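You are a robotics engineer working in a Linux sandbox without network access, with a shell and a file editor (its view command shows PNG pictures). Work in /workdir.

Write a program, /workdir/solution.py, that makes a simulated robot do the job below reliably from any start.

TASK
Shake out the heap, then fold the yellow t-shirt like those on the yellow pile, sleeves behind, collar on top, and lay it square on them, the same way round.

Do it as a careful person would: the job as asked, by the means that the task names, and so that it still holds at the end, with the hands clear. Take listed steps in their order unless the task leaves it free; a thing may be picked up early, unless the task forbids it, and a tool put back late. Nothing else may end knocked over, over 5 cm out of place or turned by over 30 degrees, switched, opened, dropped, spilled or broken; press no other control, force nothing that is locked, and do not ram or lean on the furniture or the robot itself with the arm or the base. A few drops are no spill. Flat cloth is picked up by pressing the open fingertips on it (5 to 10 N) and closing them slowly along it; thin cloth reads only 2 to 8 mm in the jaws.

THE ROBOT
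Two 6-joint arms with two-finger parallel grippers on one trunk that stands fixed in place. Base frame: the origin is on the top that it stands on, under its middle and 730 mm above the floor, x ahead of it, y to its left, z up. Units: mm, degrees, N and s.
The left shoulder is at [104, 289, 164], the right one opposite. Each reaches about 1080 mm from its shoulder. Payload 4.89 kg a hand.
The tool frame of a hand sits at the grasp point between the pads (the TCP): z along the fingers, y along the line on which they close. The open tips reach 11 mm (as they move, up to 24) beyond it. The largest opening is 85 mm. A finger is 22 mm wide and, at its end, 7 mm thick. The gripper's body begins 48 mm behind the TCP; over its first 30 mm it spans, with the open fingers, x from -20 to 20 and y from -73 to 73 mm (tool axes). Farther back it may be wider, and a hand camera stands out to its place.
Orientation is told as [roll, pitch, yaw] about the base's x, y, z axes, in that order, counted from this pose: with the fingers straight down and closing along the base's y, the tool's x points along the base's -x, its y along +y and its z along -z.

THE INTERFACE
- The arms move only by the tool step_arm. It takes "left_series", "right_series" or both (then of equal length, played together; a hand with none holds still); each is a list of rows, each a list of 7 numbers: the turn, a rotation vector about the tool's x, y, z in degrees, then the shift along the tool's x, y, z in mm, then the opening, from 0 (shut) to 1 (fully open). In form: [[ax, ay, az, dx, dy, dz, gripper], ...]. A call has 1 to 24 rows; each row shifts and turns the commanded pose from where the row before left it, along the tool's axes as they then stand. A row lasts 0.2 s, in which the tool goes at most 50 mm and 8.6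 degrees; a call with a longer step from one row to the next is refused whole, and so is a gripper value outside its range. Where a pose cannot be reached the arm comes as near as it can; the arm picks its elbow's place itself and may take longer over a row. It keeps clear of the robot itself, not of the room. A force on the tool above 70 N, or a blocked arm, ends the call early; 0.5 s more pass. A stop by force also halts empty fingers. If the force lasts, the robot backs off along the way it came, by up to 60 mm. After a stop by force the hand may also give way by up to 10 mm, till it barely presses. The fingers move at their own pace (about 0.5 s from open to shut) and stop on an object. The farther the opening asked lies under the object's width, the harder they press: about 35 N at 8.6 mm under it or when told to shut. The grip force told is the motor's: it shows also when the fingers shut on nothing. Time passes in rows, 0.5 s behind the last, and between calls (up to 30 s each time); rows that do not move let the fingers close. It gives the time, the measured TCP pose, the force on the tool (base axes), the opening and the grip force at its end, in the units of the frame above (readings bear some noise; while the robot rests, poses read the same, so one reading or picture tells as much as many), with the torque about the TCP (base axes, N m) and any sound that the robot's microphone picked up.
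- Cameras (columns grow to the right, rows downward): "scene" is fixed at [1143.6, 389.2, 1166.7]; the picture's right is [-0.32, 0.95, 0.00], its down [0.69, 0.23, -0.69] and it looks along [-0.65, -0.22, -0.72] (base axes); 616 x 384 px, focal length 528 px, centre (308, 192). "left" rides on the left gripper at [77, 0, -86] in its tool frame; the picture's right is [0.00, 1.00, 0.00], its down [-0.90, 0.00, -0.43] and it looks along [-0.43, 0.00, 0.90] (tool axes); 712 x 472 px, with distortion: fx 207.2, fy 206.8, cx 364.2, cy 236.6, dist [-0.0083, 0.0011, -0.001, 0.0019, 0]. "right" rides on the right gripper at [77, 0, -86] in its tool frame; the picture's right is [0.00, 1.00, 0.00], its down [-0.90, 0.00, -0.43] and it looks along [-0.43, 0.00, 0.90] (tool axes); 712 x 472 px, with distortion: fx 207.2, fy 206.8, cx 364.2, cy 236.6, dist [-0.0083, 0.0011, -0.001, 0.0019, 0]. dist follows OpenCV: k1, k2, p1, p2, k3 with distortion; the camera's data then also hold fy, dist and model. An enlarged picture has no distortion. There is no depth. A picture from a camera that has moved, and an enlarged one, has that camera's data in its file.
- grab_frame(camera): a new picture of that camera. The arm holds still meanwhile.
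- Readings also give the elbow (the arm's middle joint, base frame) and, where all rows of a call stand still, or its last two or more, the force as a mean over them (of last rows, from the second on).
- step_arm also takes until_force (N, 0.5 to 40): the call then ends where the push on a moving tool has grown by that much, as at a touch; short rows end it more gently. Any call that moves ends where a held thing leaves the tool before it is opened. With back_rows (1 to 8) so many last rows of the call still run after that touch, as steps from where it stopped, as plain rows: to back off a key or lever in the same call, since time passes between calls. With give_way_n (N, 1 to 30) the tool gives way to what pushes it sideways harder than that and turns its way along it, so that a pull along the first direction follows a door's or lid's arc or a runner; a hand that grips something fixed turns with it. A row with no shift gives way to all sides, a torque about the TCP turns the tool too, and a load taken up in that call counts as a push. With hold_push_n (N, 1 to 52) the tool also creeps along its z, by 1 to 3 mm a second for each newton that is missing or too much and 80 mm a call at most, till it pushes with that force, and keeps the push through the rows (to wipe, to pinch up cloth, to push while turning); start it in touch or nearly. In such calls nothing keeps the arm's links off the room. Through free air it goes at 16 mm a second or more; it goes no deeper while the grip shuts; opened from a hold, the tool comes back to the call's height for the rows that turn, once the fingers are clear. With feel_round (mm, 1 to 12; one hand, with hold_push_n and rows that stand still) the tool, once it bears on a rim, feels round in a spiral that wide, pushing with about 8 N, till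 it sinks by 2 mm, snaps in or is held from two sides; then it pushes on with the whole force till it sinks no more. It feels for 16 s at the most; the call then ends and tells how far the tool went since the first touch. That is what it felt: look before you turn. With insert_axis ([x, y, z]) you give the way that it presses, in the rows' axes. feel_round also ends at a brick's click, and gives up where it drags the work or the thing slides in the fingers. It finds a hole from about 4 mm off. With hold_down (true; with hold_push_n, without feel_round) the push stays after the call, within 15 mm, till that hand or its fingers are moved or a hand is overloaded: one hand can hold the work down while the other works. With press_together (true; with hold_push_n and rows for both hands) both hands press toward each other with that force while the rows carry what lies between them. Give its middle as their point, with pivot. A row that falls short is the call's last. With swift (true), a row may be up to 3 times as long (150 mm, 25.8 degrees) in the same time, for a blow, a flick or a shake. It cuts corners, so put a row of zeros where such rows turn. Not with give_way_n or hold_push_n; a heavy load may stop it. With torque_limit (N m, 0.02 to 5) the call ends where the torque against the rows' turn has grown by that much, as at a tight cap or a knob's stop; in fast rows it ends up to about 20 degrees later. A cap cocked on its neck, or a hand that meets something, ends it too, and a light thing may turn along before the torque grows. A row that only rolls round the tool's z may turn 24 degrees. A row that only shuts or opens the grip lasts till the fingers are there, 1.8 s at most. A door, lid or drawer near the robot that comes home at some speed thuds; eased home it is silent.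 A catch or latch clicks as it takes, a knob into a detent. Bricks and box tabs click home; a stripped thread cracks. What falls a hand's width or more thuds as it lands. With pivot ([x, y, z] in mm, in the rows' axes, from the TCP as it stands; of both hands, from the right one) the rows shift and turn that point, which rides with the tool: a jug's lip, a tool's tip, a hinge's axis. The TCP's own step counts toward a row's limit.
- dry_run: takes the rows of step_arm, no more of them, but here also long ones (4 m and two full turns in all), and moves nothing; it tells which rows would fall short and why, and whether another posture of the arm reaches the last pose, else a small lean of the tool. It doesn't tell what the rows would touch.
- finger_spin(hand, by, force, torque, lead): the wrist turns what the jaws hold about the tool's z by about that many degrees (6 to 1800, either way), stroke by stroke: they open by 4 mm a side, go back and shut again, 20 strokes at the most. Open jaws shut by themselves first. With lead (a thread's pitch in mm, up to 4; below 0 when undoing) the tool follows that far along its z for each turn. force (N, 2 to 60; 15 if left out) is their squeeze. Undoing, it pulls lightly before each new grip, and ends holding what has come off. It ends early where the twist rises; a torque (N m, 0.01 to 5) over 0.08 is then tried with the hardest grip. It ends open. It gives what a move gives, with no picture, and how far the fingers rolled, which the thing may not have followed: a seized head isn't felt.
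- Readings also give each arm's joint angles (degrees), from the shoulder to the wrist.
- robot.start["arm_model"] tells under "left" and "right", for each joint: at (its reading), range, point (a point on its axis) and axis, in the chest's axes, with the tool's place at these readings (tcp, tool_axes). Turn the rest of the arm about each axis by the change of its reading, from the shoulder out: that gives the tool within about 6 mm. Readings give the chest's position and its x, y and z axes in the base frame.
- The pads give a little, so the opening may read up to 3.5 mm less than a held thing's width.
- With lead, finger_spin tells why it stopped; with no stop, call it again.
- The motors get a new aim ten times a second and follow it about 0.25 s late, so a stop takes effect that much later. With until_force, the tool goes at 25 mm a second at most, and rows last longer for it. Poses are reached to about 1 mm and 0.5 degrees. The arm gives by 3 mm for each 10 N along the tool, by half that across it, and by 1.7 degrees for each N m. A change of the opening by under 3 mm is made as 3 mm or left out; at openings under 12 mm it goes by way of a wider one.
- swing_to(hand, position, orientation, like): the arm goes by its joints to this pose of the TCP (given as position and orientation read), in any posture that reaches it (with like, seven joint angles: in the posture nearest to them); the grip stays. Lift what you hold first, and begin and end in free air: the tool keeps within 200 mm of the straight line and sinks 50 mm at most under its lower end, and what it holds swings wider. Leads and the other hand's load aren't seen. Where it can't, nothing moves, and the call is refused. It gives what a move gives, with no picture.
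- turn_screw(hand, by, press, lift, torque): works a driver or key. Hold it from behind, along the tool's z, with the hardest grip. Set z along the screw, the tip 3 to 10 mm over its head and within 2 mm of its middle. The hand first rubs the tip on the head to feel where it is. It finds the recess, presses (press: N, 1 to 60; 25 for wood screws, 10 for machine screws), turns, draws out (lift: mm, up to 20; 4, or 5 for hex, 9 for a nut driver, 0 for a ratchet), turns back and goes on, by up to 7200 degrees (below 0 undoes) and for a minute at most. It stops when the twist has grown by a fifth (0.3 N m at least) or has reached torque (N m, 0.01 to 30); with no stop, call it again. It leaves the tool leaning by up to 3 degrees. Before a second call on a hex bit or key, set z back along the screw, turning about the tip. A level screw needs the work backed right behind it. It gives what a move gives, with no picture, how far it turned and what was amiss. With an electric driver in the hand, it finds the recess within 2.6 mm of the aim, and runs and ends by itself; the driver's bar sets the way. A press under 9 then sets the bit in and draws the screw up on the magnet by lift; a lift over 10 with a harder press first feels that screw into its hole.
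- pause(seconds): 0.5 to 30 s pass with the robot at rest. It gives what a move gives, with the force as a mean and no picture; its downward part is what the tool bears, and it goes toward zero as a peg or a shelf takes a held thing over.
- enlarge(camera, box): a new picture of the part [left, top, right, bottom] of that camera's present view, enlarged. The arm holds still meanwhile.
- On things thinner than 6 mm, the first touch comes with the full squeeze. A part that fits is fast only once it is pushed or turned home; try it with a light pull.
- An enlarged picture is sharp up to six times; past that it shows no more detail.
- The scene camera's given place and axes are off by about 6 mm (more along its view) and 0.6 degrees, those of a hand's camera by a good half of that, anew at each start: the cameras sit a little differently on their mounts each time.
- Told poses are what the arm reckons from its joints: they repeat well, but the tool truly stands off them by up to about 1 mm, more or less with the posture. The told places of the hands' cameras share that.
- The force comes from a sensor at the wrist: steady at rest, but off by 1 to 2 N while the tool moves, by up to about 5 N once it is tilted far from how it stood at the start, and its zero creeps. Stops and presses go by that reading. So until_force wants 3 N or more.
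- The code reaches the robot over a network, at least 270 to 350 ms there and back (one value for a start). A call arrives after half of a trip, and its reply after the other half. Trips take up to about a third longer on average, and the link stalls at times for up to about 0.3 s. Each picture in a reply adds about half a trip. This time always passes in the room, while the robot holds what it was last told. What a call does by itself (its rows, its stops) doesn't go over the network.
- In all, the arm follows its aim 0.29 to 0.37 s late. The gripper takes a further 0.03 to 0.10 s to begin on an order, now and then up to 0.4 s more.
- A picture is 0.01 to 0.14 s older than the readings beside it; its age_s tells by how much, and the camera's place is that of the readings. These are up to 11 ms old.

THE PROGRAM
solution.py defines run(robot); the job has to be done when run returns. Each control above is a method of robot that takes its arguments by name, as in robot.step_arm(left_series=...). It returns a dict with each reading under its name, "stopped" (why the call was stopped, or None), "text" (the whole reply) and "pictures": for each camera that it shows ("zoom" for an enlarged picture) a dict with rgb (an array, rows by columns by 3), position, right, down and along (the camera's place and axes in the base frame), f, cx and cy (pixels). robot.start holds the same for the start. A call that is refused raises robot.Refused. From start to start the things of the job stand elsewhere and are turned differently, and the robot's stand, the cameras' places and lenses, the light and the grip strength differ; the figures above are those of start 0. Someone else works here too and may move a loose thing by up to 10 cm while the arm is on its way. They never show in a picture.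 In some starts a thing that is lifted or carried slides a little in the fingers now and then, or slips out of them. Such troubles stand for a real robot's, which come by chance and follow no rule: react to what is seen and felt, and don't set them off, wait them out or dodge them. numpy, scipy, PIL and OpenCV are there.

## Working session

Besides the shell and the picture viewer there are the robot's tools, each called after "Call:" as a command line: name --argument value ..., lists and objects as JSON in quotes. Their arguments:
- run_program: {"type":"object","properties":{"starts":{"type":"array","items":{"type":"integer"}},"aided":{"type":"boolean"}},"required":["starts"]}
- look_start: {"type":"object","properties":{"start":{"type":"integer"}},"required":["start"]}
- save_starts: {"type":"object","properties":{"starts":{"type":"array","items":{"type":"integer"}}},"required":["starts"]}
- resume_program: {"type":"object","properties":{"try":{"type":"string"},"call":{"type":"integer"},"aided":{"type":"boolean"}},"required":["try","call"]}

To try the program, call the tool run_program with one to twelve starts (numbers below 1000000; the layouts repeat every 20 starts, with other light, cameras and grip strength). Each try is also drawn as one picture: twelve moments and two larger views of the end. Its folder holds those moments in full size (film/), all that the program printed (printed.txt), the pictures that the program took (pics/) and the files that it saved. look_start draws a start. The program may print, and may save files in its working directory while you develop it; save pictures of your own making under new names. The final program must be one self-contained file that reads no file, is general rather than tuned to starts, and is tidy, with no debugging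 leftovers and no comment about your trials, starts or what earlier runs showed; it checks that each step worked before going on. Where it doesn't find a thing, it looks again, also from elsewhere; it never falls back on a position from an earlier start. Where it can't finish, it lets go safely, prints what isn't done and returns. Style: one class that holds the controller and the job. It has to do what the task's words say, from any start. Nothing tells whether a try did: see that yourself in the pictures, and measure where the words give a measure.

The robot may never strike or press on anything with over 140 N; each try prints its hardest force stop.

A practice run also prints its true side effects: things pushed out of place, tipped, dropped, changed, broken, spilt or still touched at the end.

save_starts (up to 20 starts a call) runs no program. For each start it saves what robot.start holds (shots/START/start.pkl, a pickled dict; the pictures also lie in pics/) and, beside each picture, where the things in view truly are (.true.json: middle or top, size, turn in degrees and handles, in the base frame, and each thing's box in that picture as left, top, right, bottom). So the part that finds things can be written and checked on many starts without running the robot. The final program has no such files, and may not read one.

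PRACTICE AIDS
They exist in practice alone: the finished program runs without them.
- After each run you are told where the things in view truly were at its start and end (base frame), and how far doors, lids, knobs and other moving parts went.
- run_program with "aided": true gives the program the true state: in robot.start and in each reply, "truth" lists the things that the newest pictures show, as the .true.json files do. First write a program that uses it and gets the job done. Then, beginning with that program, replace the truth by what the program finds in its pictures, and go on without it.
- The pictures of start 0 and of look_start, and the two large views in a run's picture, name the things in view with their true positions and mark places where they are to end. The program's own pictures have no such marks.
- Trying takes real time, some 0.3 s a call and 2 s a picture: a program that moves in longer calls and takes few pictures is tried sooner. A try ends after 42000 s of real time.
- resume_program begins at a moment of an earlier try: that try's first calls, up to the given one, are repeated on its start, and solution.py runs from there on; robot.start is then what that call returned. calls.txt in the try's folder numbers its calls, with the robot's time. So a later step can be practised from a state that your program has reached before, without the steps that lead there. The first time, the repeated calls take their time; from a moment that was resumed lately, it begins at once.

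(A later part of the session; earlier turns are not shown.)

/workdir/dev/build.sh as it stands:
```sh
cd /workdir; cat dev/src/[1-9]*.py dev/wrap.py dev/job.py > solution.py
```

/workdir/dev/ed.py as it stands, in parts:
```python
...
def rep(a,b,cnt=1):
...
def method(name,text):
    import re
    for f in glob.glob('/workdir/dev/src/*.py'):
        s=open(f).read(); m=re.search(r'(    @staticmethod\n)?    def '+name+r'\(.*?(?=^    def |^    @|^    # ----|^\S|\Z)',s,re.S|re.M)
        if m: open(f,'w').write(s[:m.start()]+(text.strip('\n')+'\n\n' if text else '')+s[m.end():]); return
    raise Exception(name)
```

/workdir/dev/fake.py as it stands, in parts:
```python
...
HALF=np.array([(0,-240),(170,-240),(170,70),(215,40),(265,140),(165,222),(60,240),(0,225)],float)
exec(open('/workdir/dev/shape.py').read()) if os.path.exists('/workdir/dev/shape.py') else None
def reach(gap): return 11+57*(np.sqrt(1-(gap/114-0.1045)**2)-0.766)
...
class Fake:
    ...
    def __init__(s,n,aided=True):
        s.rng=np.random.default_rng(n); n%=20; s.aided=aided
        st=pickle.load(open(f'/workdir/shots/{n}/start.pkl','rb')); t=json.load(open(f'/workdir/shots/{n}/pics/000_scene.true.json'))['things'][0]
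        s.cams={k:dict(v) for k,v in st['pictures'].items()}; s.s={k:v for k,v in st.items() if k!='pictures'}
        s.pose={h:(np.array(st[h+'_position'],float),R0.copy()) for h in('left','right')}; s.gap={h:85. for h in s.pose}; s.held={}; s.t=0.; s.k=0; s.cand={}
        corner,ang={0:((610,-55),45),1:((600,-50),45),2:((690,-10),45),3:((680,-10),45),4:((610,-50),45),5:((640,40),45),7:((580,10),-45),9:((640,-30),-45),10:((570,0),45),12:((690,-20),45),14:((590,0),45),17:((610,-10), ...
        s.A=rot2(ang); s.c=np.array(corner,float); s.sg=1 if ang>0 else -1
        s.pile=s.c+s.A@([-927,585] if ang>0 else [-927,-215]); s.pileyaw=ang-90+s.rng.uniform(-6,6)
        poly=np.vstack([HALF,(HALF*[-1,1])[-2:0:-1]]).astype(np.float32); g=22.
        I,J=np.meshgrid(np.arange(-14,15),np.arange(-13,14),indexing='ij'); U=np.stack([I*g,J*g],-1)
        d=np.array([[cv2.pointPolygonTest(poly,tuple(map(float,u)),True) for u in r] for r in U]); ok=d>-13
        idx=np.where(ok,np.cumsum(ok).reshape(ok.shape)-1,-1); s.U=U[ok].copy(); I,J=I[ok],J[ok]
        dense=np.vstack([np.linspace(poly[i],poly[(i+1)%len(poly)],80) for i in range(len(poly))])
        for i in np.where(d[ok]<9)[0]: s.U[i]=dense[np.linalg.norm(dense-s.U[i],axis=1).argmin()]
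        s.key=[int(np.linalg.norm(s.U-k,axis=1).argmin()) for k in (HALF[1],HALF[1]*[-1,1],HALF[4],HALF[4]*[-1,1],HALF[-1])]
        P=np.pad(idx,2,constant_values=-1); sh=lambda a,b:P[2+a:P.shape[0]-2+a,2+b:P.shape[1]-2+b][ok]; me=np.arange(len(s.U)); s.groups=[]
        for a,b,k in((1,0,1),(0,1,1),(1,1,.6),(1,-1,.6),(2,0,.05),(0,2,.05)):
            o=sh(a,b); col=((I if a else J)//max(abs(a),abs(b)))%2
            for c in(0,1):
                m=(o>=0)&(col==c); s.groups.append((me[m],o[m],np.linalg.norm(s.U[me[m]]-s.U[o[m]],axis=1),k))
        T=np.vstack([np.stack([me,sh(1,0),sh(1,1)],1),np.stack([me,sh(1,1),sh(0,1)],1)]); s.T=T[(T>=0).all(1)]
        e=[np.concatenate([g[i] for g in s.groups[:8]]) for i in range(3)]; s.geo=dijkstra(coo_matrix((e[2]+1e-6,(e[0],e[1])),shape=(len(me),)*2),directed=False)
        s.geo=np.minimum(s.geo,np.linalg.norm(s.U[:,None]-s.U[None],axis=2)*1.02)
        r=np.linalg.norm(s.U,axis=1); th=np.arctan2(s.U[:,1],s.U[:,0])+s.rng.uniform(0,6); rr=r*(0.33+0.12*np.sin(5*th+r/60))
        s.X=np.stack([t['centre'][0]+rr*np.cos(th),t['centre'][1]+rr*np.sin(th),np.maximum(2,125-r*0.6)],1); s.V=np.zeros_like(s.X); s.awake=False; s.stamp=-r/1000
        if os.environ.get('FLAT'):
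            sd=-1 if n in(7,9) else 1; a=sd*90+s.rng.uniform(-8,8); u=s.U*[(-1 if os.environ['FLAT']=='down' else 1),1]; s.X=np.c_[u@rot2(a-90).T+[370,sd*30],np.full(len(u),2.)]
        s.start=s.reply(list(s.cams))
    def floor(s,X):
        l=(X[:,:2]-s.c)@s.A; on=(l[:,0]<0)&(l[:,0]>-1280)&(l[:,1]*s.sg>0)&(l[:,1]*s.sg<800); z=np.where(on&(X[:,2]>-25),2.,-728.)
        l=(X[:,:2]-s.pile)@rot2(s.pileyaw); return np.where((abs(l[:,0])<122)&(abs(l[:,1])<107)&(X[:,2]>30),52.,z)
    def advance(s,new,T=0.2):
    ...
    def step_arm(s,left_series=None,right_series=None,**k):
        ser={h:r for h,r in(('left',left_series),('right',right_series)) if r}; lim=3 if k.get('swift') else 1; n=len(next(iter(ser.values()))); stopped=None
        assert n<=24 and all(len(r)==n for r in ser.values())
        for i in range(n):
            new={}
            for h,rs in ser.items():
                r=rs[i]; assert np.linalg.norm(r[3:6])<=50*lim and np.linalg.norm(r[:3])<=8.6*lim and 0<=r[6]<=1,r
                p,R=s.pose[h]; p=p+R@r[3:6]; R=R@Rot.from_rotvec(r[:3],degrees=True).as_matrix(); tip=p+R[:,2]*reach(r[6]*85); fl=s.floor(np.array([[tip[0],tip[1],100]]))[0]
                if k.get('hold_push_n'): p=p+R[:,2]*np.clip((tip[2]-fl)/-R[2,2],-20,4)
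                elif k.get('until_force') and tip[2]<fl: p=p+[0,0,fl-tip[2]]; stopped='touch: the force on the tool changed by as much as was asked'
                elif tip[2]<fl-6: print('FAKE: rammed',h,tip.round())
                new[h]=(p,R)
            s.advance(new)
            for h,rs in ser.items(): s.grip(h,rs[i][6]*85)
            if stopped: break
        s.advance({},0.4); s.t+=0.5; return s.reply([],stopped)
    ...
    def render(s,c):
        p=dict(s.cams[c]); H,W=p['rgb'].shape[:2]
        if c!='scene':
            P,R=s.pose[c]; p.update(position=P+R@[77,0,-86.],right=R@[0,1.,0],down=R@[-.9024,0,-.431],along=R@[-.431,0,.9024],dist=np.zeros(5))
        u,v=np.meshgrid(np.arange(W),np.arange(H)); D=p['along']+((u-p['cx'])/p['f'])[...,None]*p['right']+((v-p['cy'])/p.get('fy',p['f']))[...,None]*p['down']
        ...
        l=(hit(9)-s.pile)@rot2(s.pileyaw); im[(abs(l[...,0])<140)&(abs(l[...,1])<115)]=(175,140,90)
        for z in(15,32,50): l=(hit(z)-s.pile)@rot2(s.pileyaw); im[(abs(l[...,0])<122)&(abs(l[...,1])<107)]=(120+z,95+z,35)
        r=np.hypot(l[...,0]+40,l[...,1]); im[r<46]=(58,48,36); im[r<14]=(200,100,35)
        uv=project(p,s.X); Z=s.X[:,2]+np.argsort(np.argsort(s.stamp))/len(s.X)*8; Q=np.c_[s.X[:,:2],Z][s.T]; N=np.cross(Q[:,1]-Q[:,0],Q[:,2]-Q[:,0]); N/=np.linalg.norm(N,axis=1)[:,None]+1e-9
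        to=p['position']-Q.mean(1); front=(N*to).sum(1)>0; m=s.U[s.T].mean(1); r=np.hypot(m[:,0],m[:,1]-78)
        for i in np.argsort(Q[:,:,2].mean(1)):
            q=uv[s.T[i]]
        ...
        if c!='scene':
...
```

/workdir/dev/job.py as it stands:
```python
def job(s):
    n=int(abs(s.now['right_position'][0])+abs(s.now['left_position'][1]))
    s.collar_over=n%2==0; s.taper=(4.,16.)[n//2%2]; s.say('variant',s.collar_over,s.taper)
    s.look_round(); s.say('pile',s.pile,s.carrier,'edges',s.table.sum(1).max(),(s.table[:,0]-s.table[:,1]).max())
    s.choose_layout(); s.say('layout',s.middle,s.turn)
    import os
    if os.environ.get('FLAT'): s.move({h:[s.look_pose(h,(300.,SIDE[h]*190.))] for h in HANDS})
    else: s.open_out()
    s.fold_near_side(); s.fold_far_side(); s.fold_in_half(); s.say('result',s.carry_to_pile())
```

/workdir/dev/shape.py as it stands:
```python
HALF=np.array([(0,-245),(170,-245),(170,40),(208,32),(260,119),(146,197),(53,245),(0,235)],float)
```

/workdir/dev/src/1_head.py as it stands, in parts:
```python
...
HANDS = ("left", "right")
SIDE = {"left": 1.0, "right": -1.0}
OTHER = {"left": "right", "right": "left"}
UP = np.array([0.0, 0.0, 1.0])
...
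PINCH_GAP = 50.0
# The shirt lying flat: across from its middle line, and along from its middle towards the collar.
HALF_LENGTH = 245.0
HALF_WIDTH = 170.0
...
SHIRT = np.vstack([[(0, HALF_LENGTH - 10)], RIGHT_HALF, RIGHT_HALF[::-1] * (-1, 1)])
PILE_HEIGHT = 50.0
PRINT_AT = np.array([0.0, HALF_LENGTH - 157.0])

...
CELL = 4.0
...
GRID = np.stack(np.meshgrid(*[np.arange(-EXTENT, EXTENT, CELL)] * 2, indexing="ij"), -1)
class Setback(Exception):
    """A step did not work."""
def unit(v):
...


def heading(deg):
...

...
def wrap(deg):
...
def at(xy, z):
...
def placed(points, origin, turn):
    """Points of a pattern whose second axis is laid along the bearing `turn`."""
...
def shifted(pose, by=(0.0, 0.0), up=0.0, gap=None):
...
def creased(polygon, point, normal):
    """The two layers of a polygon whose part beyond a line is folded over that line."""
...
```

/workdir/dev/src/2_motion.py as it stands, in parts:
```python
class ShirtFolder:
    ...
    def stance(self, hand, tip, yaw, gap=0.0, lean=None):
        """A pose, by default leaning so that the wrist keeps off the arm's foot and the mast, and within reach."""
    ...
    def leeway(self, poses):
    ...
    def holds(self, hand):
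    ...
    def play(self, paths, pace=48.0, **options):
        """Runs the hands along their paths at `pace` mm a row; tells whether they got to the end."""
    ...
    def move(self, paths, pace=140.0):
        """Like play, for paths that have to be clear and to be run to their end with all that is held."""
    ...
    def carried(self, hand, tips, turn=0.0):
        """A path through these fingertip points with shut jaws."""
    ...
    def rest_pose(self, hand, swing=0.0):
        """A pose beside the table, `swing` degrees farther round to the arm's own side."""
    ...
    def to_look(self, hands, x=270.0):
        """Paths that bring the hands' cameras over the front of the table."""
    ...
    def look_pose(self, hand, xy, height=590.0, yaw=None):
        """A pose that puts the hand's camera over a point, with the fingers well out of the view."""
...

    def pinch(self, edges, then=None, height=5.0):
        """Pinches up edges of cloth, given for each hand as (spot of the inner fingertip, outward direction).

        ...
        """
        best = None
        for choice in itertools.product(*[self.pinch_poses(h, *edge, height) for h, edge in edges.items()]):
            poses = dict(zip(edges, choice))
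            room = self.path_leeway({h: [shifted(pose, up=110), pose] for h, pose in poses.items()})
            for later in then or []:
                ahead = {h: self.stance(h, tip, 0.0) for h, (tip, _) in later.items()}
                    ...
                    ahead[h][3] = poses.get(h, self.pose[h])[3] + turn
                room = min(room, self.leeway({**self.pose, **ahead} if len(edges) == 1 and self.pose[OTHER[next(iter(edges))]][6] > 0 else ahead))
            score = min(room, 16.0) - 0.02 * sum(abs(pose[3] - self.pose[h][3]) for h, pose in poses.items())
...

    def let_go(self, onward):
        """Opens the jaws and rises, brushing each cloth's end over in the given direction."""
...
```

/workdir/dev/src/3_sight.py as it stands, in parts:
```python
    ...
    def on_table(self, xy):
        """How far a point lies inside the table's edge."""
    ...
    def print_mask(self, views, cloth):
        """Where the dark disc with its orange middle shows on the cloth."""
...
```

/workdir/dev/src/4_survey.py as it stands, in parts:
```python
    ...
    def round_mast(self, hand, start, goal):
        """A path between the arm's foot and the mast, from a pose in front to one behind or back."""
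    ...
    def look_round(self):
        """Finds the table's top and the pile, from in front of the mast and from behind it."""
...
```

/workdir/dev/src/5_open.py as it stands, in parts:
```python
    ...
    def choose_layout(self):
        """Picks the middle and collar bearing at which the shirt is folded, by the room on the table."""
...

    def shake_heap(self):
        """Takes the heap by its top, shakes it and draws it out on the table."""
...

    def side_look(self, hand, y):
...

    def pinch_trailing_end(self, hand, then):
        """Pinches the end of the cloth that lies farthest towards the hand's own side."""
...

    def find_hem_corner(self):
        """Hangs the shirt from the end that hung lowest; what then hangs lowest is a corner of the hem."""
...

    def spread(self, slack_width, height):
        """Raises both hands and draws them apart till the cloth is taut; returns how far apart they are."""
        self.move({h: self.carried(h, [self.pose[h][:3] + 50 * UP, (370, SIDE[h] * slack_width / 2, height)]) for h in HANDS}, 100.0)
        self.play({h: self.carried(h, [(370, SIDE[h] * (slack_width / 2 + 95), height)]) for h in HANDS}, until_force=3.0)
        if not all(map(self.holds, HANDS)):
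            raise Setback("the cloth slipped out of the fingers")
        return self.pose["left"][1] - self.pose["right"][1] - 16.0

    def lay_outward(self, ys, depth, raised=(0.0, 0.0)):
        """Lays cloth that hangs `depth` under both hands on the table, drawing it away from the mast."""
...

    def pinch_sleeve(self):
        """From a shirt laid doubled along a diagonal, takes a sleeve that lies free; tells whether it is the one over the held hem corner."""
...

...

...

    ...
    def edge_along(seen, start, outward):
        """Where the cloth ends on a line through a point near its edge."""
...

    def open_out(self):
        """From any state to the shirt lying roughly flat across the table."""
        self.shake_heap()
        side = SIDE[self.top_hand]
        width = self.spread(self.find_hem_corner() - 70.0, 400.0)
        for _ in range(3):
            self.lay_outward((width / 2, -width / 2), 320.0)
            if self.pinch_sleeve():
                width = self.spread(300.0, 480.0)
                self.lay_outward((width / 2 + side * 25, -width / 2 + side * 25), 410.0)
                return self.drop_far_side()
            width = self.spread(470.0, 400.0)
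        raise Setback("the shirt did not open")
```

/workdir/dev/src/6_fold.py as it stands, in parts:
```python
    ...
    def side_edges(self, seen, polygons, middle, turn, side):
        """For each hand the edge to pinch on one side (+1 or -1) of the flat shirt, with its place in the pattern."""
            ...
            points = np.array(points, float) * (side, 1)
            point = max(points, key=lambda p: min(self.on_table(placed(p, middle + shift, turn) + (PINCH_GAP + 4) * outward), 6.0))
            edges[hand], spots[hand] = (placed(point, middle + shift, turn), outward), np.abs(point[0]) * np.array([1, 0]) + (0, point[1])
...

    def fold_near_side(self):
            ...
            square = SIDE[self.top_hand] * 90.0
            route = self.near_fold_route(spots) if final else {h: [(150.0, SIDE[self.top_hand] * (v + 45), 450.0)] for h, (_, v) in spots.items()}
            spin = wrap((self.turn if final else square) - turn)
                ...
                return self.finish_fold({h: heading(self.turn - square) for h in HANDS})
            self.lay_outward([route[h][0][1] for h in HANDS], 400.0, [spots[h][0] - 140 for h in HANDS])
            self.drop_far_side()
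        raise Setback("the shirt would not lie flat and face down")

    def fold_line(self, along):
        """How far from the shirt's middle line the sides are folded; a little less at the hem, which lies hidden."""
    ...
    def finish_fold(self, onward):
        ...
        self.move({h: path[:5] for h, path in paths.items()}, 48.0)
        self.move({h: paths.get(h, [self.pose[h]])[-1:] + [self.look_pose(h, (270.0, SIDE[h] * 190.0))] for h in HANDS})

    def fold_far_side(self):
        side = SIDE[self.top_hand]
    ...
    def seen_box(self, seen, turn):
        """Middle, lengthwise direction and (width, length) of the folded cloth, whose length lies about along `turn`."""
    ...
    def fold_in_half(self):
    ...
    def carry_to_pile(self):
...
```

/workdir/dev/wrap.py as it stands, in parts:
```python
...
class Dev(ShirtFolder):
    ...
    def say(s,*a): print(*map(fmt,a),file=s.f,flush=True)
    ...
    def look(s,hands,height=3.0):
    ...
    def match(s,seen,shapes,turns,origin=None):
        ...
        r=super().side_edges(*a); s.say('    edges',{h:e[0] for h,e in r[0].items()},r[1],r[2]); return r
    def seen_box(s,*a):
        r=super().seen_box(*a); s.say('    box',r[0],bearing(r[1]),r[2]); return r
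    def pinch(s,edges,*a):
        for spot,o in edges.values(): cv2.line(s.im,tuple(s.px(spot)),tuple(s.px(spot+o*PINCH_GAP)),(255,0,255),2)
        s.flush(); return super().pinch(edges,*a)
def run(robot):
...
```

```bash
cd /workdir/dev; python3 - <<'E'
from ed import *
rep("HALF_LENGTH = 245.0","HALF_LENGTH = 222.0")
rep("PRINT_AT = np.array([0.0, HALF_LENGTH - 157.0])","PRINT_AT = np.array([0.0, HALF_LENGTH - 152.0])")
method("find_hem_corner",'''
    def draw_out(self, hand):
        """Hangs the shirt from one hand, shakes it and draws it out; the other hand pinches the end that trails."""
        other, side = OTHER[hand], SIDE[hand]
        high = np.array([300, -side * 70, 625.0])
        lift = self.carried(hand, [self.pose[hand][:3] + 60 * UP, (300, side * 40, 220), (300, 0, 340)], -side * 50 - self.pose[hand][3])
        self.move({hand: lift, other: [self.pose[other], shifted(self.pose[other], gap=PINCH_GAP), self.rest_pose(other)]}, 100.0)
        self.move({hand: self.carried(hand, [high, high - 80 * UP] * 2 + [high])}, 100.0)
        draw = self.carried(hand, [(300, -side * 70, 540), (300, side * 130, 300), (300, side * 270, 235)])
        self.move({hand: draw, other: [self.pose[other]] * 2 + [self.side_look(other, -side * 170)]}, 70.0)
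        self.pinch_trailing_end(other)
''')
method("pinch_trailing_end",'''
    def pinch_trailing_end(self, hand):
        """Pinches the end of the cloth that lies farthest towards the hand's own side."""
        for _ in range(3):
            tip, outward = self.farthest_tip(self.look([hand])[0], np.array([0.0, SIDE[hand]]))
            if self.pinch({hand: (tip - 40.0 * outward, outward)}, [{hand: (np.array([200, SIDE[hand] * 255, 110.0]), 0.0)}]):
                return
            self.move({hand: [shifted(self.pose[hand], up=80, gap=PINCH_GAP), self.side_look(hand, tip[1])]})
        raise Setback("the cloth's end could not be pinched")
''')
method("spread",'''
    def spread(self, slack_width, height):
        """Raises both hands and draws them apart till the cloth is taut; returns how far apart they may stay."""
        self.move({h: self.carried(h, [self.pose[h][:3] + 50 * UP, (440, SIDE[h] * slack_width / 2, height)]) for h in HANDS}, 100.0)
        self.play({h: self.carried(h, [(440, SIDE[h] * (slack_width / 2 + 95), height)]) for h in HANDS}, until_force=3.0)
        if not all(map(self.holds, HANDS)):
            raise Setback("the cloth slipped out of the fingers")
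        return self.pose["left"][1] - self.pose["right"][1] - 20.0
''')
method("lay_outward","")
method("drop_far_side","")
method("pinch_sleeve",'''
    def pinch_free_sleeve(self, width):
        """Lays down the shirt that hangs doubled between a hem corner and the far sleeve, and takes the free sleeve.

        Returns the bearing at which the collar lay and whether the print showed, or None if no sleeve lies free.
        """
        hand, side = self.top_hand, SIDE[self.top_hand]
        way = [(470, 360), (420, 300), (260, 150), (205, 90)]
        self.move({h: self.carried(h, [(x, SIDE[h] * width / 2, z) for x, z in way]) for h in HANDS}, 70.0)
        hem = self.pose[self.hem_hand][:2]
        self.move({hand: [shifted(self.pose[hand], up=up, gap=PINCH_GAP) for up in (-10, -5, 90)] + [self.look_pose(hand, (310.0, side * 60.0), 520.0)]})
        seen, views = self.look([hand])
        corner, slants = np.array([15 - HALF_WIDTH, 15 - HALF_LENGTH]), np.arange(14.0, 55.0, 5.0)

        def doubled(points, slant):
            along, beside = (points - corner) @ heading(90 - slant), (points - corner) @ heading(-slant)
            return np.stack([side * np.abs(beside), along], -1)

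        shapes = [[doubled(layer, slant) for layer in creased(SHIRT, corner, heading(-slant))] for slant in slants]
        k, origin, turn, amiss = self.match(seen * (GRID[..., 0] > hem[0] + 70), shapes, side * 90.0 + np.array([-9.0, 0.0, 9.0]), hem - (25.0, 0.0))
        if slants[k] < 31 or amiss > 0.2:
            return None
        disc, sleeve = placed(doubled(np.array([PRINT_AT, (-215.0, HALF_LENGTH - 140)]), slants[k]), origin, turn)
        turn -= side * slants[k]
        outward = heading(turn - side * 105.0)
        spot = self.edge_along(seen, sleeve, outward) - 36.0 * outward
        route = self.lay_route({hand: (225.0, HALF_LENGTH - 135)}, True)[hand]
        if not self.pinch({hand: (spot, outward)}, [{hand: (tip, wrap(self.turn - turn + side * 15))} for tip in route[2:]], alone=True):
            return None
        return turn - side * 15, self.shows_print(seen, views, disc)
''')
method("open_out",'''
    def open_out(self):
        """From any state to the shirt lying across the table; tells whether it lies face down, with the near side folded in."""
        self.shake_heap()
        self.pinch_trailing_end(self.top_hand)
        self.draw_out(self.top_hand)
        for _ in range(3):
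            self.draw_out(self.hem_hand)
            found = self.pinch_free_sleeve(self.spread(np.linalg.norm(self.pose["left"][:3] - self.pose["right"][:3]) + 0.0, 400.0))
            if found:
                turn, face_up = found
                self.move({self.top_hand: self.carried(self.top_hand, [self.pose[self.top_hand][:3] + 120 * UP], wrap(self.turn - turn))}, 100.0)
                width = self.spread(255.0, 470.0)
                hem = 25.0 - HALF_LENGTH
                self.lay({self.hem_hand: (150.0, hem), self.top_hand: (225.0, hem + np.sqrt(width ** 2 - 75.0 ** 2))}, not face_up, {self.top_hand: 0.0})
                return not face_up
        raise Setback("the shirt did not open")
''')
rep('''    @staticmethod
    def farthest_tip''','''    def shows_print(self, seen, views, disc):
        return (self.print_mask(views, seen > 0) & (np.linalg.norm(GRID - disc, axis=-1) < 65)).sum() * CELL ** 2 > 1800

    @staticmethod
    def farthest_tip''')
method("fold_near_side","")
method("near_fold_route",'''
    def lay_route(self, spots, fold):
        """The fingertips' way from the hanging shirt to its place on the table, with the held side folded in or not."""
        outward, routes = heading(self.turn - SIDE[self.top_hand] * 90.0), {}
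        for hand, (u, v) in spots.items():
            flat, extra, flap = self.middle - u * outward + v * heading(self.turn), u - 140.0, u - self.fold_line(v)
            taut = 45.0 + 0.4 * extra
            way = [(480 + extra, 460 + extra), (390 + extra, 340 + extra), (150 + 0.6 * extra, 150 + 0.8 * extra), (0.2 * taut, taut)]
            if fold:
                way += [(0.55 * flap + 5, 18 + 0.6 * flap), (1.1 * flap, 14 + 0.62 * flap), (1.65 * flap - 3, 14 + 0.35 * flap), (2 * flap - 6, 14.0)]
            else:
                way += [(0.25 * taut + 6, 20.0)]
            routes[hand] = [at(flat + out * outward, z) for out, z in way]
        return routes

    def lay(self, spots, fold, spins):
        """Lays the shirt that hangs by one side in its place; `spots` are the held points of the pattern."""
        routes, outward = self.lay_route(spots, fold), heading(self.turn - SIDE[self.top_hand] * 90.0)
        spins = {h: spins.get(h, -SIDE[h] * 90.0 + self.turn - SIDE[self.top_hand] * 90.0 - self.pose[h][3]) for h in HANDS}
        self.move({h: self.carried(h, [self.pose[h][:3] + 50 * UP, routes[h][0]], spins[h]) for h in HANDS}, 100.0)
        self.move({h: self.carried(h, routes[h][1:4]) for h in HANDS}, 65.0)
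        self.move({h: self.carried(h, routes[h][4:]) for h in HANDS}, 40.0)
        self.finish_fold({h: outward * (1.0 if fold else 0.0) for h in HANDS})
''')
method("fold_far_side",'''
    def fold_sides(self, near_folded):
        """Turns the shirt over by its far side till it lies face down with the near side folded in, then folds the far side in."""
        side = SIDE[self.top_hand]
        widths = np.append(np.arange(80.0, 175.0, 8.0), [200.0, 230.0, 259.0])
        shapes = [creased(SHIRT, np.array([-side * width, 0.0]), np.array([-side, 0.0])) for width in widths]
        for _ in range(6):
            seen, views = self.look(HANDS)
            k, middle, turn, amiss = self.match(seen, shapes, self.turn + np.arange(-18.0, 19.0, 9.0))
            if amiss > 0.3:
                raise Setback("the shirt does not lie open")
            face_up = self.shows_print(seen, views, placed(PRINT_AT, middle, turn))
            ready = near_folded and not face_up and amiss < 0.15 and widths[k] < 135
            edges, spots, _ = self.side_edges(seen, [placed(layer, middle, turn) for layer in shapes[k]], middle, turn, side)
            routes, spin = self.lay_route(spots, face_up), wrap(self.turn - turn)
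            if ready:
                routes, spin = {}, 0.0
                for hand, (spot, outward) in edges.items():
                    flap = (spot - middle) @ outward - self.fold_line(spots[hand][1]) + np.clip(widths[k] - self.fold_line(0.0), -10, 10) / 2
                    way = [(0.15 * flap, 16 + 0.3 * flap), (0.55 * flap, 16 + 0.6 * flap), (1.1 * flap, 14 + 0.62 * flap), (1.65 * flap - 3, 16 + 0.35 * flap), (2 * flap - 6, 17.0)]
                    routes[hand] = [at(spot - back * outward, z) for back, z in way]
            if not self.pinch(edges, [{h: (routes[h][i], spin) for h in HANDS} for i in (3, -1)]):
                self.move({h: [shifted(self.pose[h], up=3, gap=PINCH_GAP), shifted(self.pose[h], up=80, gap=PINCH_GAP), self.look_pose(h, (290.0, SIDE[h] * 190.0))] for h in HANDS})
            elif ready:
                self.move({h: self.carried(h, routes[h]) for h in HANDS}, 40.0)
                return self.finish_fold({h: -edges[h][1] for h in HANDS})
            else:
                self.lay(spots, face_up, {h: spin for h in HANDS})
                near_folded = face_up
        raise Setback("the sides could not be folded in")
''')
rep("[self.look_pose(h, (270.0, SIDE[h] * 190.0))] for h in HANDS})\n\n    def fold_sides","[self.look_pose(h, (290.0, SIDE[h] * 190.0))] for h in HANDS})\n\n    def fold_sides")
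rep("(PINCH_GAP + 4) * outward), 6.0))","PINCH_GAP * outward), 16.0))")
rep("def pinch(self, edges, then=None, height=5.0):","def pinch(self, edges, then=(), height=5.0, alone=False):")
rep("for later in then or []:","for later in then:")
rep("room = min(room, self.leeway({**self.pose, **ahead} if len(edges) == 1 and self.pose[OTHER[next(iter(edges))]][6] > 0 else ahead))","room = min(room, self.leeway(ahead if alone else {**self.pose, **ahead}))")
rep('''        best = None
        for choice in''','''        if min(self.on_table(spot + out * outward) for spot, outward in edges.values() for out in (0.0, PINCH_GAP)) < 12:
            raise Setback("the cloth lies too near the table's edge")
        best = None
        for choice in''')
rep("    def pinch(s,edges,*a):","    def pinch(s,edges,*a,**k):")
rep("super().pinch(edges,*a)","super().pinch(edges,*a,**k)")
rep("def seen_box(s,*a):","def shows_print(s,*a):\n        r=super().shows_print(*a); s.say('    print',r); return r\n    def seen_box(s,*a):")
rep('''    def shake_heap(self):''','''    def put_down(self):
        """Leaves the shirt, if it is held, in the middle of the table, and raises the hands."""
        holding = [h for h in HANDS if self.holds(h)][:1]
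        for hand in HANDS:
            if hand not in holding:
                self.play({hand: [shifted(self.pose[hand], up=up, gap=PINCH_GAP) for up in (2, 4, max(6.0, 300 - self.pose[hand][2]))]})
        for hand in holding:
            self.move({OTHER[hand]: [self.rest_pose(OTHER[hand])], hand: self.carried(hand, [at(self.pose[hand], 330.0)])}, 100.0)
            front = self.stance(hand, np.array([290.0, 0.0, 520.0]), -SIDE[hand] * 45)
            self.move({hand: self.round_mast(hand, self.pose[hand], front) + [shifted(front, (0, SIDE[hand] * 60), -430)]}, 80.0)
            self.move(self.let_go({hand: (0, 0)}))
        self.move(self.to_look(HANDS))

    def shake_heap(self):''')
open('job.py','w').write('''def job(s):
    n=int(abs(s.now['right_position'][0])+abs(s.now['left_position'][1]))
    s.collar_over=n%2==0; s.taper=(4.,12.)[n//2%2]; s.say('variant',s.collar_over,s.taper)
    s.look_round(); s.say('pile',s.pile,s.carrier,'edges',s.table.sum(1).max(),(s.table[:,0]-s.table[:,1]).max())
    s.choose_layout(); s.say('layout',s.middle,s.turn)
    import os
    if os.environ.get('FLAT'): s.move({h:[s.look_pose(h,(300.,SIDE[h]*190.))] for h in HANDS}); folded=False
    else: folded=s.open_out()
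    s.fold_sides(folded); s.fold_in_half(); s.say('result',s.carry_to_pile())
''')
s=open('fake.py').read()
s=s.replace("(u@rot2","(u@rot2").replace("+[370,sd*30]","+[235,sd*30]").replace("a=sd*90+s.rng.uniform(-8,8)","a=sd*80+s.rng.uniform(-5,5)").replace("abs(l[:,0])<122)&(abs(l[:,1])<107","abs(l[:,0])<113)&(abs(l[:,1])<101").replace("abs(l[...,0])<122)&(abs(l[...,1])<107","abs(l[...,0])<113)&(abs(l[...,1])<101").replace("m[:,1]-78","m[:,1]-70")
open('fake.py','w').write(s)
open('shape.py','w').write("HALF=np.array([(0,-445),(170,-445),(170,-205),(208,-213),(260,-126),(146,-48),(53,0),(0,-10)],float)+[0,222]\n")
E
sh build.sh; (FLAT=up python3 fake.py 0 10 3 & FLAT=up python3 fake.py 2 5 7; wait) 2>&1 | cut -c1-700
```

```text
0 sim 81s real 9s box [-115.  -98.] [131.  84.] []
STOPPED the sides are not folded in
10 sim 43s real 6s box [255. 431.] [589. 874.] ['STOPPED the sides are not folded in']
3 sim 83s real 8s box [ -76. -100.] [126.  86.] []
2 sim 80s real 8s box [-112. -115.] [82. 94.] []
5 sim 83s real 8s box [ -83. -100.] [116.  87.] []
STOPPED a way is not clear
7 sim 71s real 7s box [ 22. 654.] [125. 815.] ['path carry_to_pile -599 left joints {l:[-115,627,384,-225,9,-11,0] r:[430,-420,330,10,0,0,85]}', 'STOPPED a way is not clear']
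```

```bash
cd /workdir/dev; python3 - <<'E'
from ed import *
rep(' + 0.0, 400.0))',', 400.0))')
E
sh build.sh; (python3 fake.py 0 10 3 & python3 fake.py 2 5 7; wait) 2>&1 | cut -c1-900; tail -n +24 /tmp/fake/0/log.txt | cut -c1-160 | head -60
```

```text
/workdir/solution.py:412: RuntimeWarning: Mean of empty slice.
  low = np.clip(cell_of(GRID[seen > 0].mean(0)) - 125, 0, len(GRID) - 250)
numpy/_core/_methods.py:136: RuntimeWarning: invalid value encountered in divide
  ret = um.true_divide(
/workdir/solution.py:119: RuntimeWarning: invalid value encountered in cast
  return np.clip(np.round((np.asarray(xy) + EXTENT) / CELL).astype(int), 0, len(GRID) - 1)
/workdir/solution.py:429: RuntimeWarning: invalid value encountered in scalar divide
  return k, place, turn, float(((seen > 0) & ~cover | (seen < 0) & cover).sum() / (seen > 0).sum())
/workdir/solution.py:412: RuntimeWarning: Mean of empty slice.
  low = np.clip(cell_of(GRID[seen > 0].mean(0)) - 125, 0, len(GRID) - 250)
/workdir/solution.py:119: RuntimeWarning: invalid value encountered in cast
  return np.clip(np.round((np.asarray(xy) + EXTENT) / CELL).astype(int), 0, len(GRID) - 1)
/workdir/solution.py:429: RuntimeWarning: invalid value encountered in scalar divide
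  return k, place, turn, float(((seen > 0) & ~cover | (seen < 0) & cover).sum() / (seen > 0).sum())
/workdir/solution.py:412: RuntimeWarning: Mean of empty slice.
  low = np.clip(cell_of(GRID[seen > 0].mean(0)) - 125, 0, len(GRID) - 250)
/workdir/solution.py:119: RuntimeWarning: invalid value encountered in cast
  return np.clip(np.round((np.asarray(xy) + EXTENT) / CELL).astype(int), 0, len(GRID) - 1)
/workdir/solution.py:429: RuntimeWarning: invalid value encountered in scalar divide
  return k, place, turn, float(((seen > 0) & ~cover | (seen < 0) & cover).sum() / (seen > 0).sum())
STOPPED a way is not clear
2 sim 66s real 8s box [379. 141.] [603. 451.] ['path pinch_free_sleeve -29 left mast {l:[42,-114,153,43,6,8,50] r:[205,-269,90,50,-21,-21,0]}', 'STOPPED a way is not clear']
STOPPED a way is not clear
5 sim 66s real 8s box [484. 151.] [627. 412.] ['path pinch_free_sleeve -29 left mast {l:[42,-114,153,43,6,8,50] r:[205,-261,90,50,-19,-21,0]}', 'STOPPED a way is not clear']
STOPPED a way is not clear
7 sim 73s real 9s box [-235.  222.] [-73. 523.] ['path draw_out 4 both arms {l:[249,-160,62,-4,0,0,0] r:[300,-270,235,50,-10,-6,0]}', 'path draw_out -47 right arm {l:[300,27,260,-50,0,0,0] r:[127,-290,111,90,5,-6,85]}', 'STOPPED a way is not clear']
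STOPPED the shirt did not open
0 sim 110s real 14s box [427. 259.] [641. 535.] ['STOPPED the shirt did not open']
STOPPED the shirt is not in view
10 sim 39s real 4s box [226. 845.] [342. 971.] ['STOPPED the shirt is not in view']
STOPPED the shirt did not open
3 sim 110s real 13s box [366. 237.] [600. 486.] ['STOPPED the shirt did not open']
    truth [[305,270,236],[296,274,246],[311,259,246],[321,66,2],[338,143,15]] open 0 top 270
    view 3 pinch_trailing_end
[4|41.6] pinch_trailing_end   r[260,33,5,-15] F0 g50.0/0
[4|44.3] pinch_trailing_end PINCH  r[266,57,2,-15] F0 g4.0/0
[4|46.4] draw_out   r[300,0,340,50] F0 g4.0/0 l[430,420,330,-10] F0 g85.0/0
[5|48.9] draw_out   r[300,70,625,50] F0 g4.0/0
[5|52.0] draw_out   r[300,-270,235,50] F0 g4.0/0 l[358,158,315,-10] F0 g85.0/0
    truth [[274,43,2],[205,-141,2],[261,-40,2],[281,-218,234],[333,-249,136]] open 0 top 260
    view 4 pinch_trailing_end
[6|54.5] pinch_trailing_end   l[281,22,5,10] F0 g50.0/0
[6|57.2] pinch_trailing_end PINCH  l[286,-2,2,10] F0 g4.0/0
[6|59.3] spread   l[440,178,400,10] F0 g4.0/0 r[440,-178,400,50] F0 g4.0/0
[6|60.6] spread   l[440,273,400,10] F0 g4.0/0 r[440,-273,400,50] F0 g4.0/0
[7|63.3] pinch_free_sleeve   l[205,263,90,10] F0 g4.0/0 r[205,-263,90,50] F0 g4.0/0
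[7|65.4] pinch_free_sleeve   l[379,60,405,0] F0 g85.0/0
    truth [[250,-399,42],[143,-486,2],[85,-408,2],[172,-274,59],[186,-269,23]] open 0 top 107
    view 5 pinch_free_sleeve
    match (4,[92,-417],104,23)
[8|68.4] draw_out   r[300,0,340,50] F0 g4.0/0 l[430,420,330,-10] F0 g85.0/0
[8|70.9] draw_out   r[300,70,625,50] F0 g4.0/0
[8|74.0] draw_out   r[300,-270,235,50] F0 g4.0/0 l[358,158,315,-10] F0 g85.0/0
    truth [[362,17,2],[335,-81,2],[310,-56,2],[260,-256,206],[343,-259,140]] open 0 top 249
    view 6 pinch_trailing_end
[9|76.5] pinch_trailing_end   l[364,-1,5,-4] F0 g50.0/0
[9|79.2] pinch_trailing_end PINCH  l[362,-26,2,-4] F0 g4.0/0
[9|81.3] spread   l[440,172,400,-4] F0 g4.0/0 r[440,-171,400,50] F0 g4.0/0
[9|82.6] spread   l[440,267,400,-4] F0 g4.0/0 r[440,-266,400,50] F0 g4.0/0
[10|85.3] pinch_free_sleeve   l[205,256,90,-4] F0 g4.0/0 r[205,-256,90,50] F0 g4.0/0
[10|87.4] pinch_free_sleeve   l[379,60,405,0] F0 g85.0/0
    truth [[213,-497,51],[200,-435,3],[97,-503,2],[176,-209,74],[220,-276,2]] open 0 top 116
    view 7 pinch_free_sleeve
    match (4,[92,-413],104,6)
[11|90.4] draw_out   r[300,0,340,50] F0 g4.0/0 l[430,420,330,-10] F0 g85.0/0
[11|92.9] draw_out   r[300,70,625,50] F0 g4.0/0
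[11|96.0] draw_out   r[300,-270,235,50] F0 g4.0/0 l[358,158,315,-10] F0 g85.0/0
    truth [[281,48,2],[293,-65,2],[374,-83,10],[265,-227,231],[296,-225,142]] open 0 top 253
    view 8 pinch_trailing_end
[12|98.5] pinch_trailing_end   l[261,31,5,-14] F0 g50.0/0
[12|101.2] pinch_trailing_end PINCH  l[255,7,2,-14] F0 g4.0/0
[12|103.3] spread   l[440,182,400,-14] F0 g4.0/0 r[440,-182,400,50] F0 g4.0/0
[12|104.6] spread   l[440,277,400,-14] F0 g4.0/0 r[440,-277,400,50] F0 g4.0/0
[13|107.3] pinch_free_sleeve   l[205,267,90,-14] F0 g4.0/0 r[205,-267,90,50] F0 g4.0/0
[13|109.4] pinch_free_sleeve   l[379,60,405,0] F0 g85.0/0
    truth [[228,-400,2],[221,-333,2],[266,-463,23],[237,-219,85],[180,-268,2]] open 0 top 111
    view 9 pinch_free_sleeve
    match (4,[92,-417],104,11)
STOPPED the shirt did not open
```

```bash
cd /workdir/dev; python3 - <<'E'
from ed import *
rep('''        way = [(470, 360), (420, 300), (260, 150), (205, 90)]
        self.move({h: self.carried(h, [(x, SIDE[h] * width / 2, z) for x, z in way]) for h in HANDS}, 70.0)''','''        way = [(470, 0, 360), (420, 0, 300), (260, 0, 150), (205, 10, 90)]
        self.move({h: self.carried(h, [(x, SIDE[h] * (width / 2 - slack), z) for x, slack, z in way]) for h in HANDS}, 70.0)''')
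rep('''        corner, slants = np.array''','''        seen *= GRID[..., 0] > hem[0] + 70
        if (seen > 0).sum() * CELL ** 2 < 15000:
            return None
        corner, slants = np.array''')
rep("self.match(seen * (GRID[..., 0] > hem[0] + 70), shapes","self.match(seen, shapes")
s=open('fake.py').read()
s=s.replace("            s.advance(new)\n","""            if k.get('until_force') and len(s.held)==2:
                geo=s.geo[s.held['left'][0][0],s.held['right'][0][0]]-5; d0=np.linalg.norm(s.pose['left'][0]-s.pose['right'][0]); d1=np.linalg.norm(new['left'][0]-new['right'][0])
                if d1>geo: f=np.clip((geo-d0)/(d1-d0),0,1); new={h:(s.pose[h][0]*(1-f)+f*new[h][0],new[h][1]) for h in new}; stopped='force'
            s.advance(new)
""")
open('fake.py','w').write(s)
E
sh build.sh; (python3 fake.py 0 10 3 & python3 fake.py 2 5 7; wait) 2>&1 | cut -c1-600; python3 views.py 200 'view*.png' /tmp/fake/{0,2,3,5,7}
```

```text
STOPPED the shirt did not open
0 sim 110s real 15s box [109. 507.] [456. 839.] ['STOPPED the shirt did not open']
STOPPED the shirt is not in view
10 sim 39s real 4s box [226. 845.] [342. 971.] ['STOPPED the shirt is not in view']
STOPPED the shirt did not open
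3 sim 109s real 13s box [  1. 467.] [355. 795.] ['STOPPED the shirt did not open']
STOPPED the shirt did not open
2 sim 109s real 15s box [ 13. 449.] [379. 786.] ['STOPPED the shirt did not open']
STOPPED the shirt did not open
5 sim 110s real 14s box [193. 364.] [506. 705.] ['STOPPED the shirt did not open']
STOPPED the shirt did not open
7 sim 111s real 14s box [-144.  509.] [265. 903.] ['path draw_out 4 both arms {l:[249,-160,62,-4,0,0,0] r:[300,-270,235,50,-10,-6,0]}', 'STOPPED the shirt did not open']
```

View /workdir/pics/a.png

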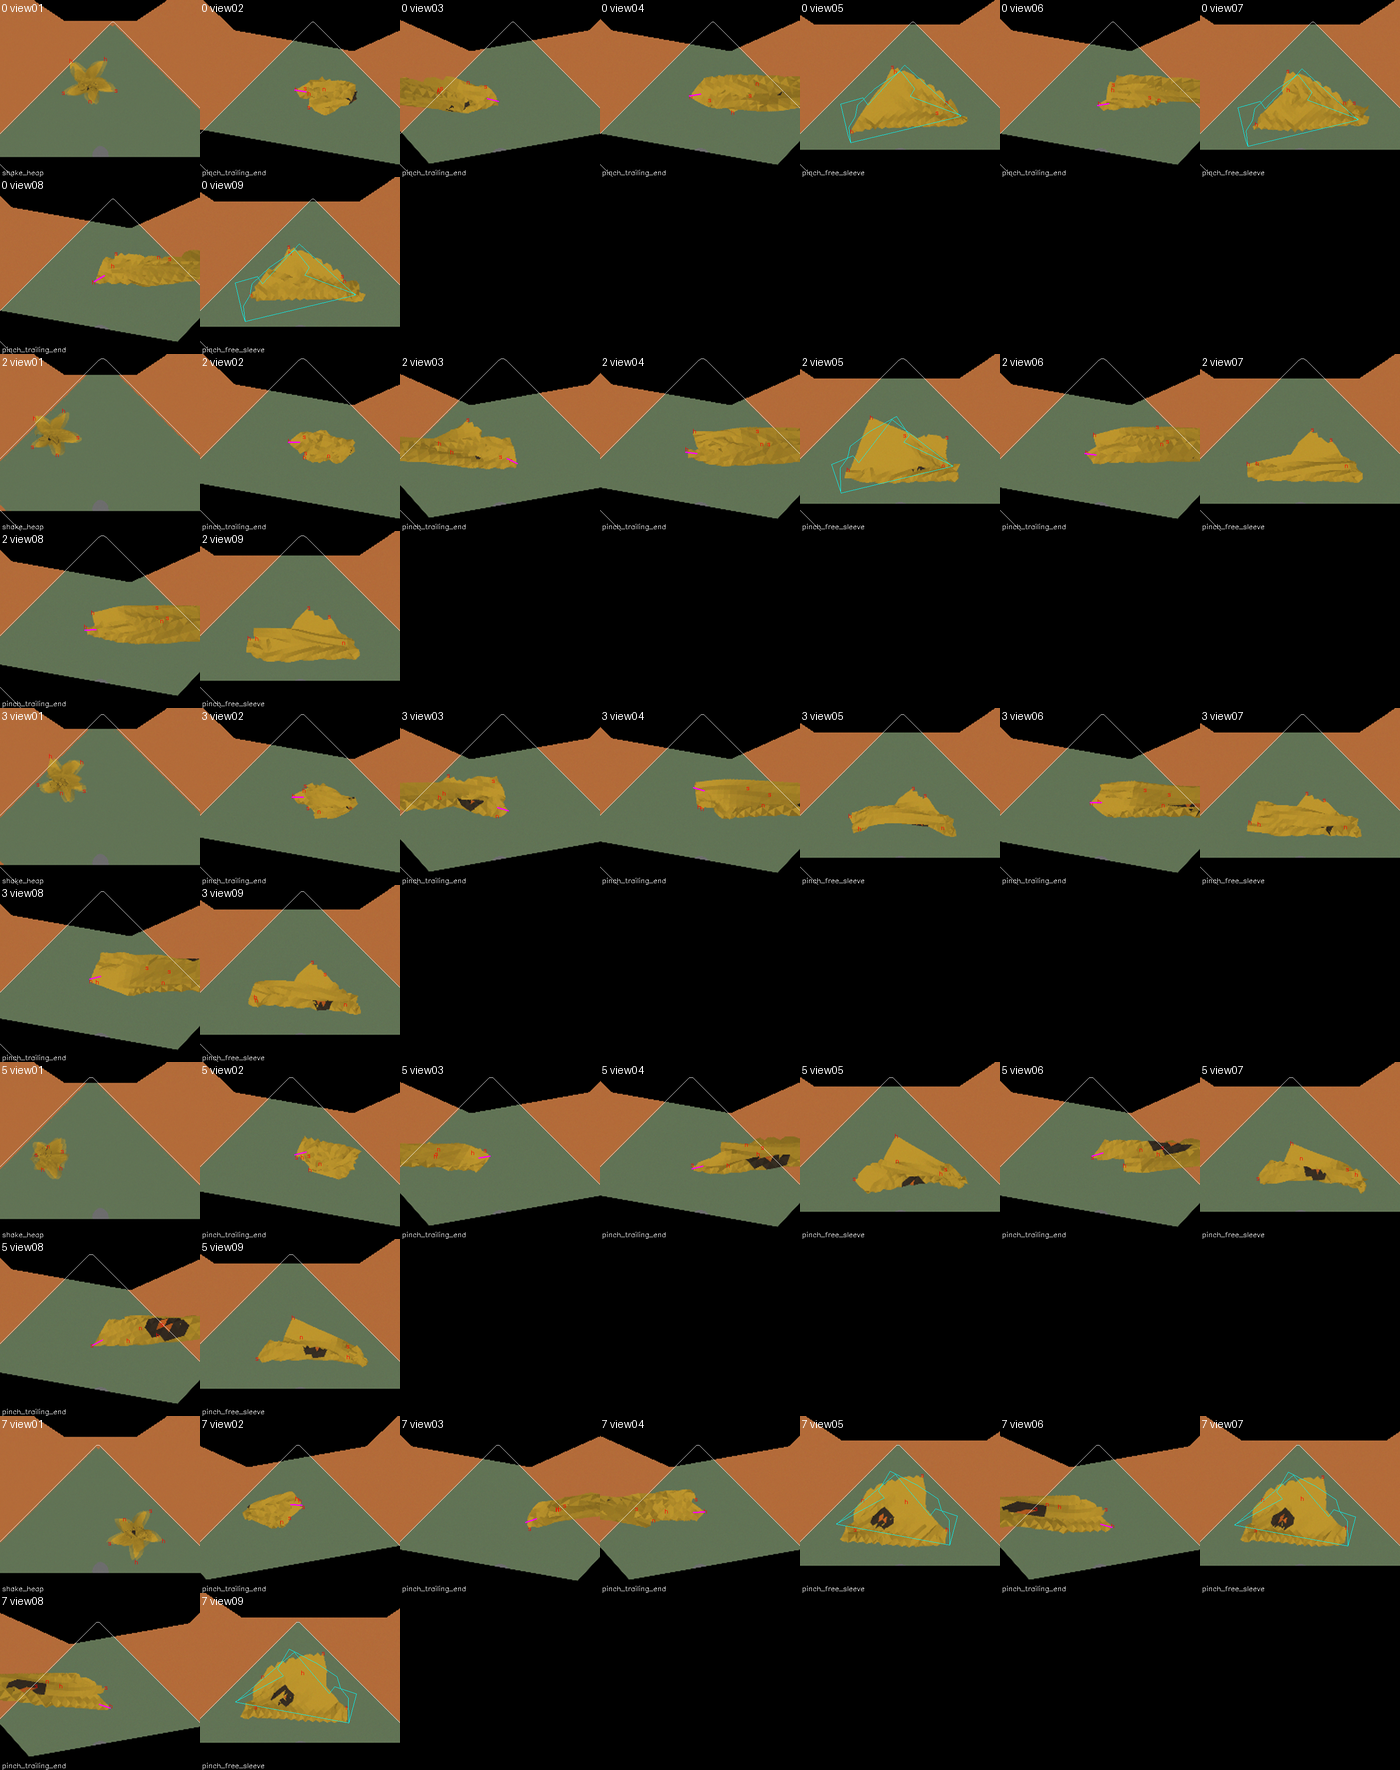

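```bash
cd /workdir/dev; cat > /tmp/job_diag.py <<'E'
def job(s):
    s.collar_over=True; s.taper=4.
    s.look_round(); s.choose_layout(); s.say('layout',s.middle,s.turn)
    s.move({h:[s.look_pose(h,(300.,SIDE[h]*190.))] for h in HANDS}); s.look(HANDS)
    C=np.array(s.T['own_corners'])[:,:2]; h=C[:2][C[:2,0].argmin()]; t=C[2:][C[2:,0].argmax()]; o=unit(t-h)
    def nop(*a): pass
    s.shake_heap=nop; s.pinch_trailing_end=nop
    def d(hand):
        if not s.holds(hand): s.pinch({s.hem_hand:(h+o*35,-o),s.top_hand:(t-o*35,o)}); s.move({h:s.carried(h,[(400,SIDE[h]*200,300)],-SIDE[h]*(50 if h==s.hem_hand else 0)-s.pose[h][3]) for h in HANDS})
    s.draw_out=d; s.on_table0=s.on_table; 
    s.fold_sides(s.open_out()); s.fold_in_half(); s.say('result',s.carry_to_pile())
E
cat src/[1-9]*.py wrap.py /tmp/job_diag.py | sed 's/< 12:$/< -50:/' > /tmp/diag.py; export PROG=/tmp/diag.py; (FLAT=up python3 fake.py 0 3 7 & FLAT=down python3 fake.py 2 5 9; wait) 2>&1 | cut -c1-600; python3 views.py 220 'view*.png' /tmp/fake/{0,2,3,5,7,9}; cut -c1-150 /tmp/fake/2/log.txt | sed -n 10,40p
```

```text
STOPPED the sides are not folded in
0 sim 82s real 10s box [184. 478.] [498. 904.] ['STOPPED the sides are not folded in']
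3 sim 119s real 13s box [-113. -111.] [97. 92.] []
STOPPED the sides are not folded in
7 sim 156s real 18s box [-134.  497.] [224. 914.] ['STOPPED the sides are not folded in']
2 sim 135s real 15s box [-140.  -64.] [118. 111.] []
5 sim 136s real 14s box [-136.  -90.] [135.  75.] []
STOPPED a way is not clear
9 sim 123s real 13s box [ 32. 577.] [162. 737.] ['path carry_to_pile -590 left joints {l:[-68,572,344,-225,21,-24,0] r:[430,-420,330,10,0,0,85]}', 'STOPPED a way is not clear']
[1|15.6] d   r[49,-163,7,119] F0 g50.0/0 l[492,85,5,-61] F0 g50.0/0
[2|18.3] d PINCH  r[71,-152,2,119] F0 g4.0/0 l[470,73,2,-61] F0 g4.0/0
[2|20.0] d   l[400,200,300,0] F0 g4.0/0 r[400,-200,300,50] F0 g4.0/0
[2|21.3] spread   l[440,200,400,0] F0 g4.0/0 r[440,-200,400,50] F0 g4.0/0
[2|22.4] spread  SHORT force l[440,240,400,0] F0 g4.0/0 r[440,-240,400,50] F0 g4.0/0
[2|25.1] pinch_free_sleeve   l[205,220,90,0] F0 g4.0/0 r[205,-220,90,50] F0 g4.0/0
[2|27.2] pinch_free_sleeve   l[379,60,405,0] F0 g85.0/0
    truth [[204,-217,91],[351,11,2],[443,-159,2],[154,256,5],[407,124,2]] open 0 top 101
    view 2 pinch_free_sleeve
    match (7,[139,-235],82,0.04)
[3|30.8] pinch_free_sleeve   l[421,-151,5,-161] F0 g50.0/0
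[4|33.5] pinch_free_sleeve PINCH  l[413,-127,2,-161] F0 g4.0/0
    print True
[4|35.0] open_out   l[413,-127,122,-105] F0 g4.0/0
[4|37.1] spread   l[440,127,470,-105] F0 g4.0/0 r[440,-127,470,50] F0 g4.0/0
[4|38.2] spread  SHORT force l[440,146,470,-105] F0 g4.0/0 r[440,-146,470,50] F0 g4.0/0
[4|39.9] lay   l[605,-22,545,-105] F0 g4.0/0 r[537,-275,470,75] F0 g4.0/0
[5|43.4] lay   l[75,120,79,-105] F0 g4.0/0 r[73,-151,49,75] F0 g4.0/0
[5|44.7] lay   l[84,118,20,-105] F0 g4.0/0 r[81,-153,20,75] F0 g4.0/0
[5|46.6] lay   l[84,118,72,-105] F0 g50.0/0 r[81,-153,72,75] F0 g50.0/0
[5|48.7] lay   l[359,190,475,0] F0 g85.0/0 r[359,-190,475,0] F0 g85.0/0
    truth [[63,-108,19],[361,-269,2],[44,151,2],[537,5,2],[318,142,2]] open 0 top 32
    view 3 fold_sides
    match (13,[258,-15],74,0.12)
    print False
    edges {r:[337,-239] l:[497,14]} {r:[140,-196] l:[218,90]} 0.03
[6|52.3] fold_sides   r[360,-246,5,74] F0 g50.0/0 l[521,6,5,-106] F0 g50.0/0
[6|55.0] fold_sides PINCH  r[337,-239,2,74] F0 g4.0/0 l[497,14,2,-106] F0 g4.0/0
[6|57.3] lay   l[611,2,538,-105] F0 g4.0/0 r[537,-274,460,75] F0 g4.0/0
[7|60.8] lay   l[87,142,76,-105] F0 g4.0/0 r[82,-152,45,75] F0 g4.0/0
[7|62.1] lay   l[96,140,20,-105] F0 g4.0/0 r[90,-155,20,75] F0 g4.0/0
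```

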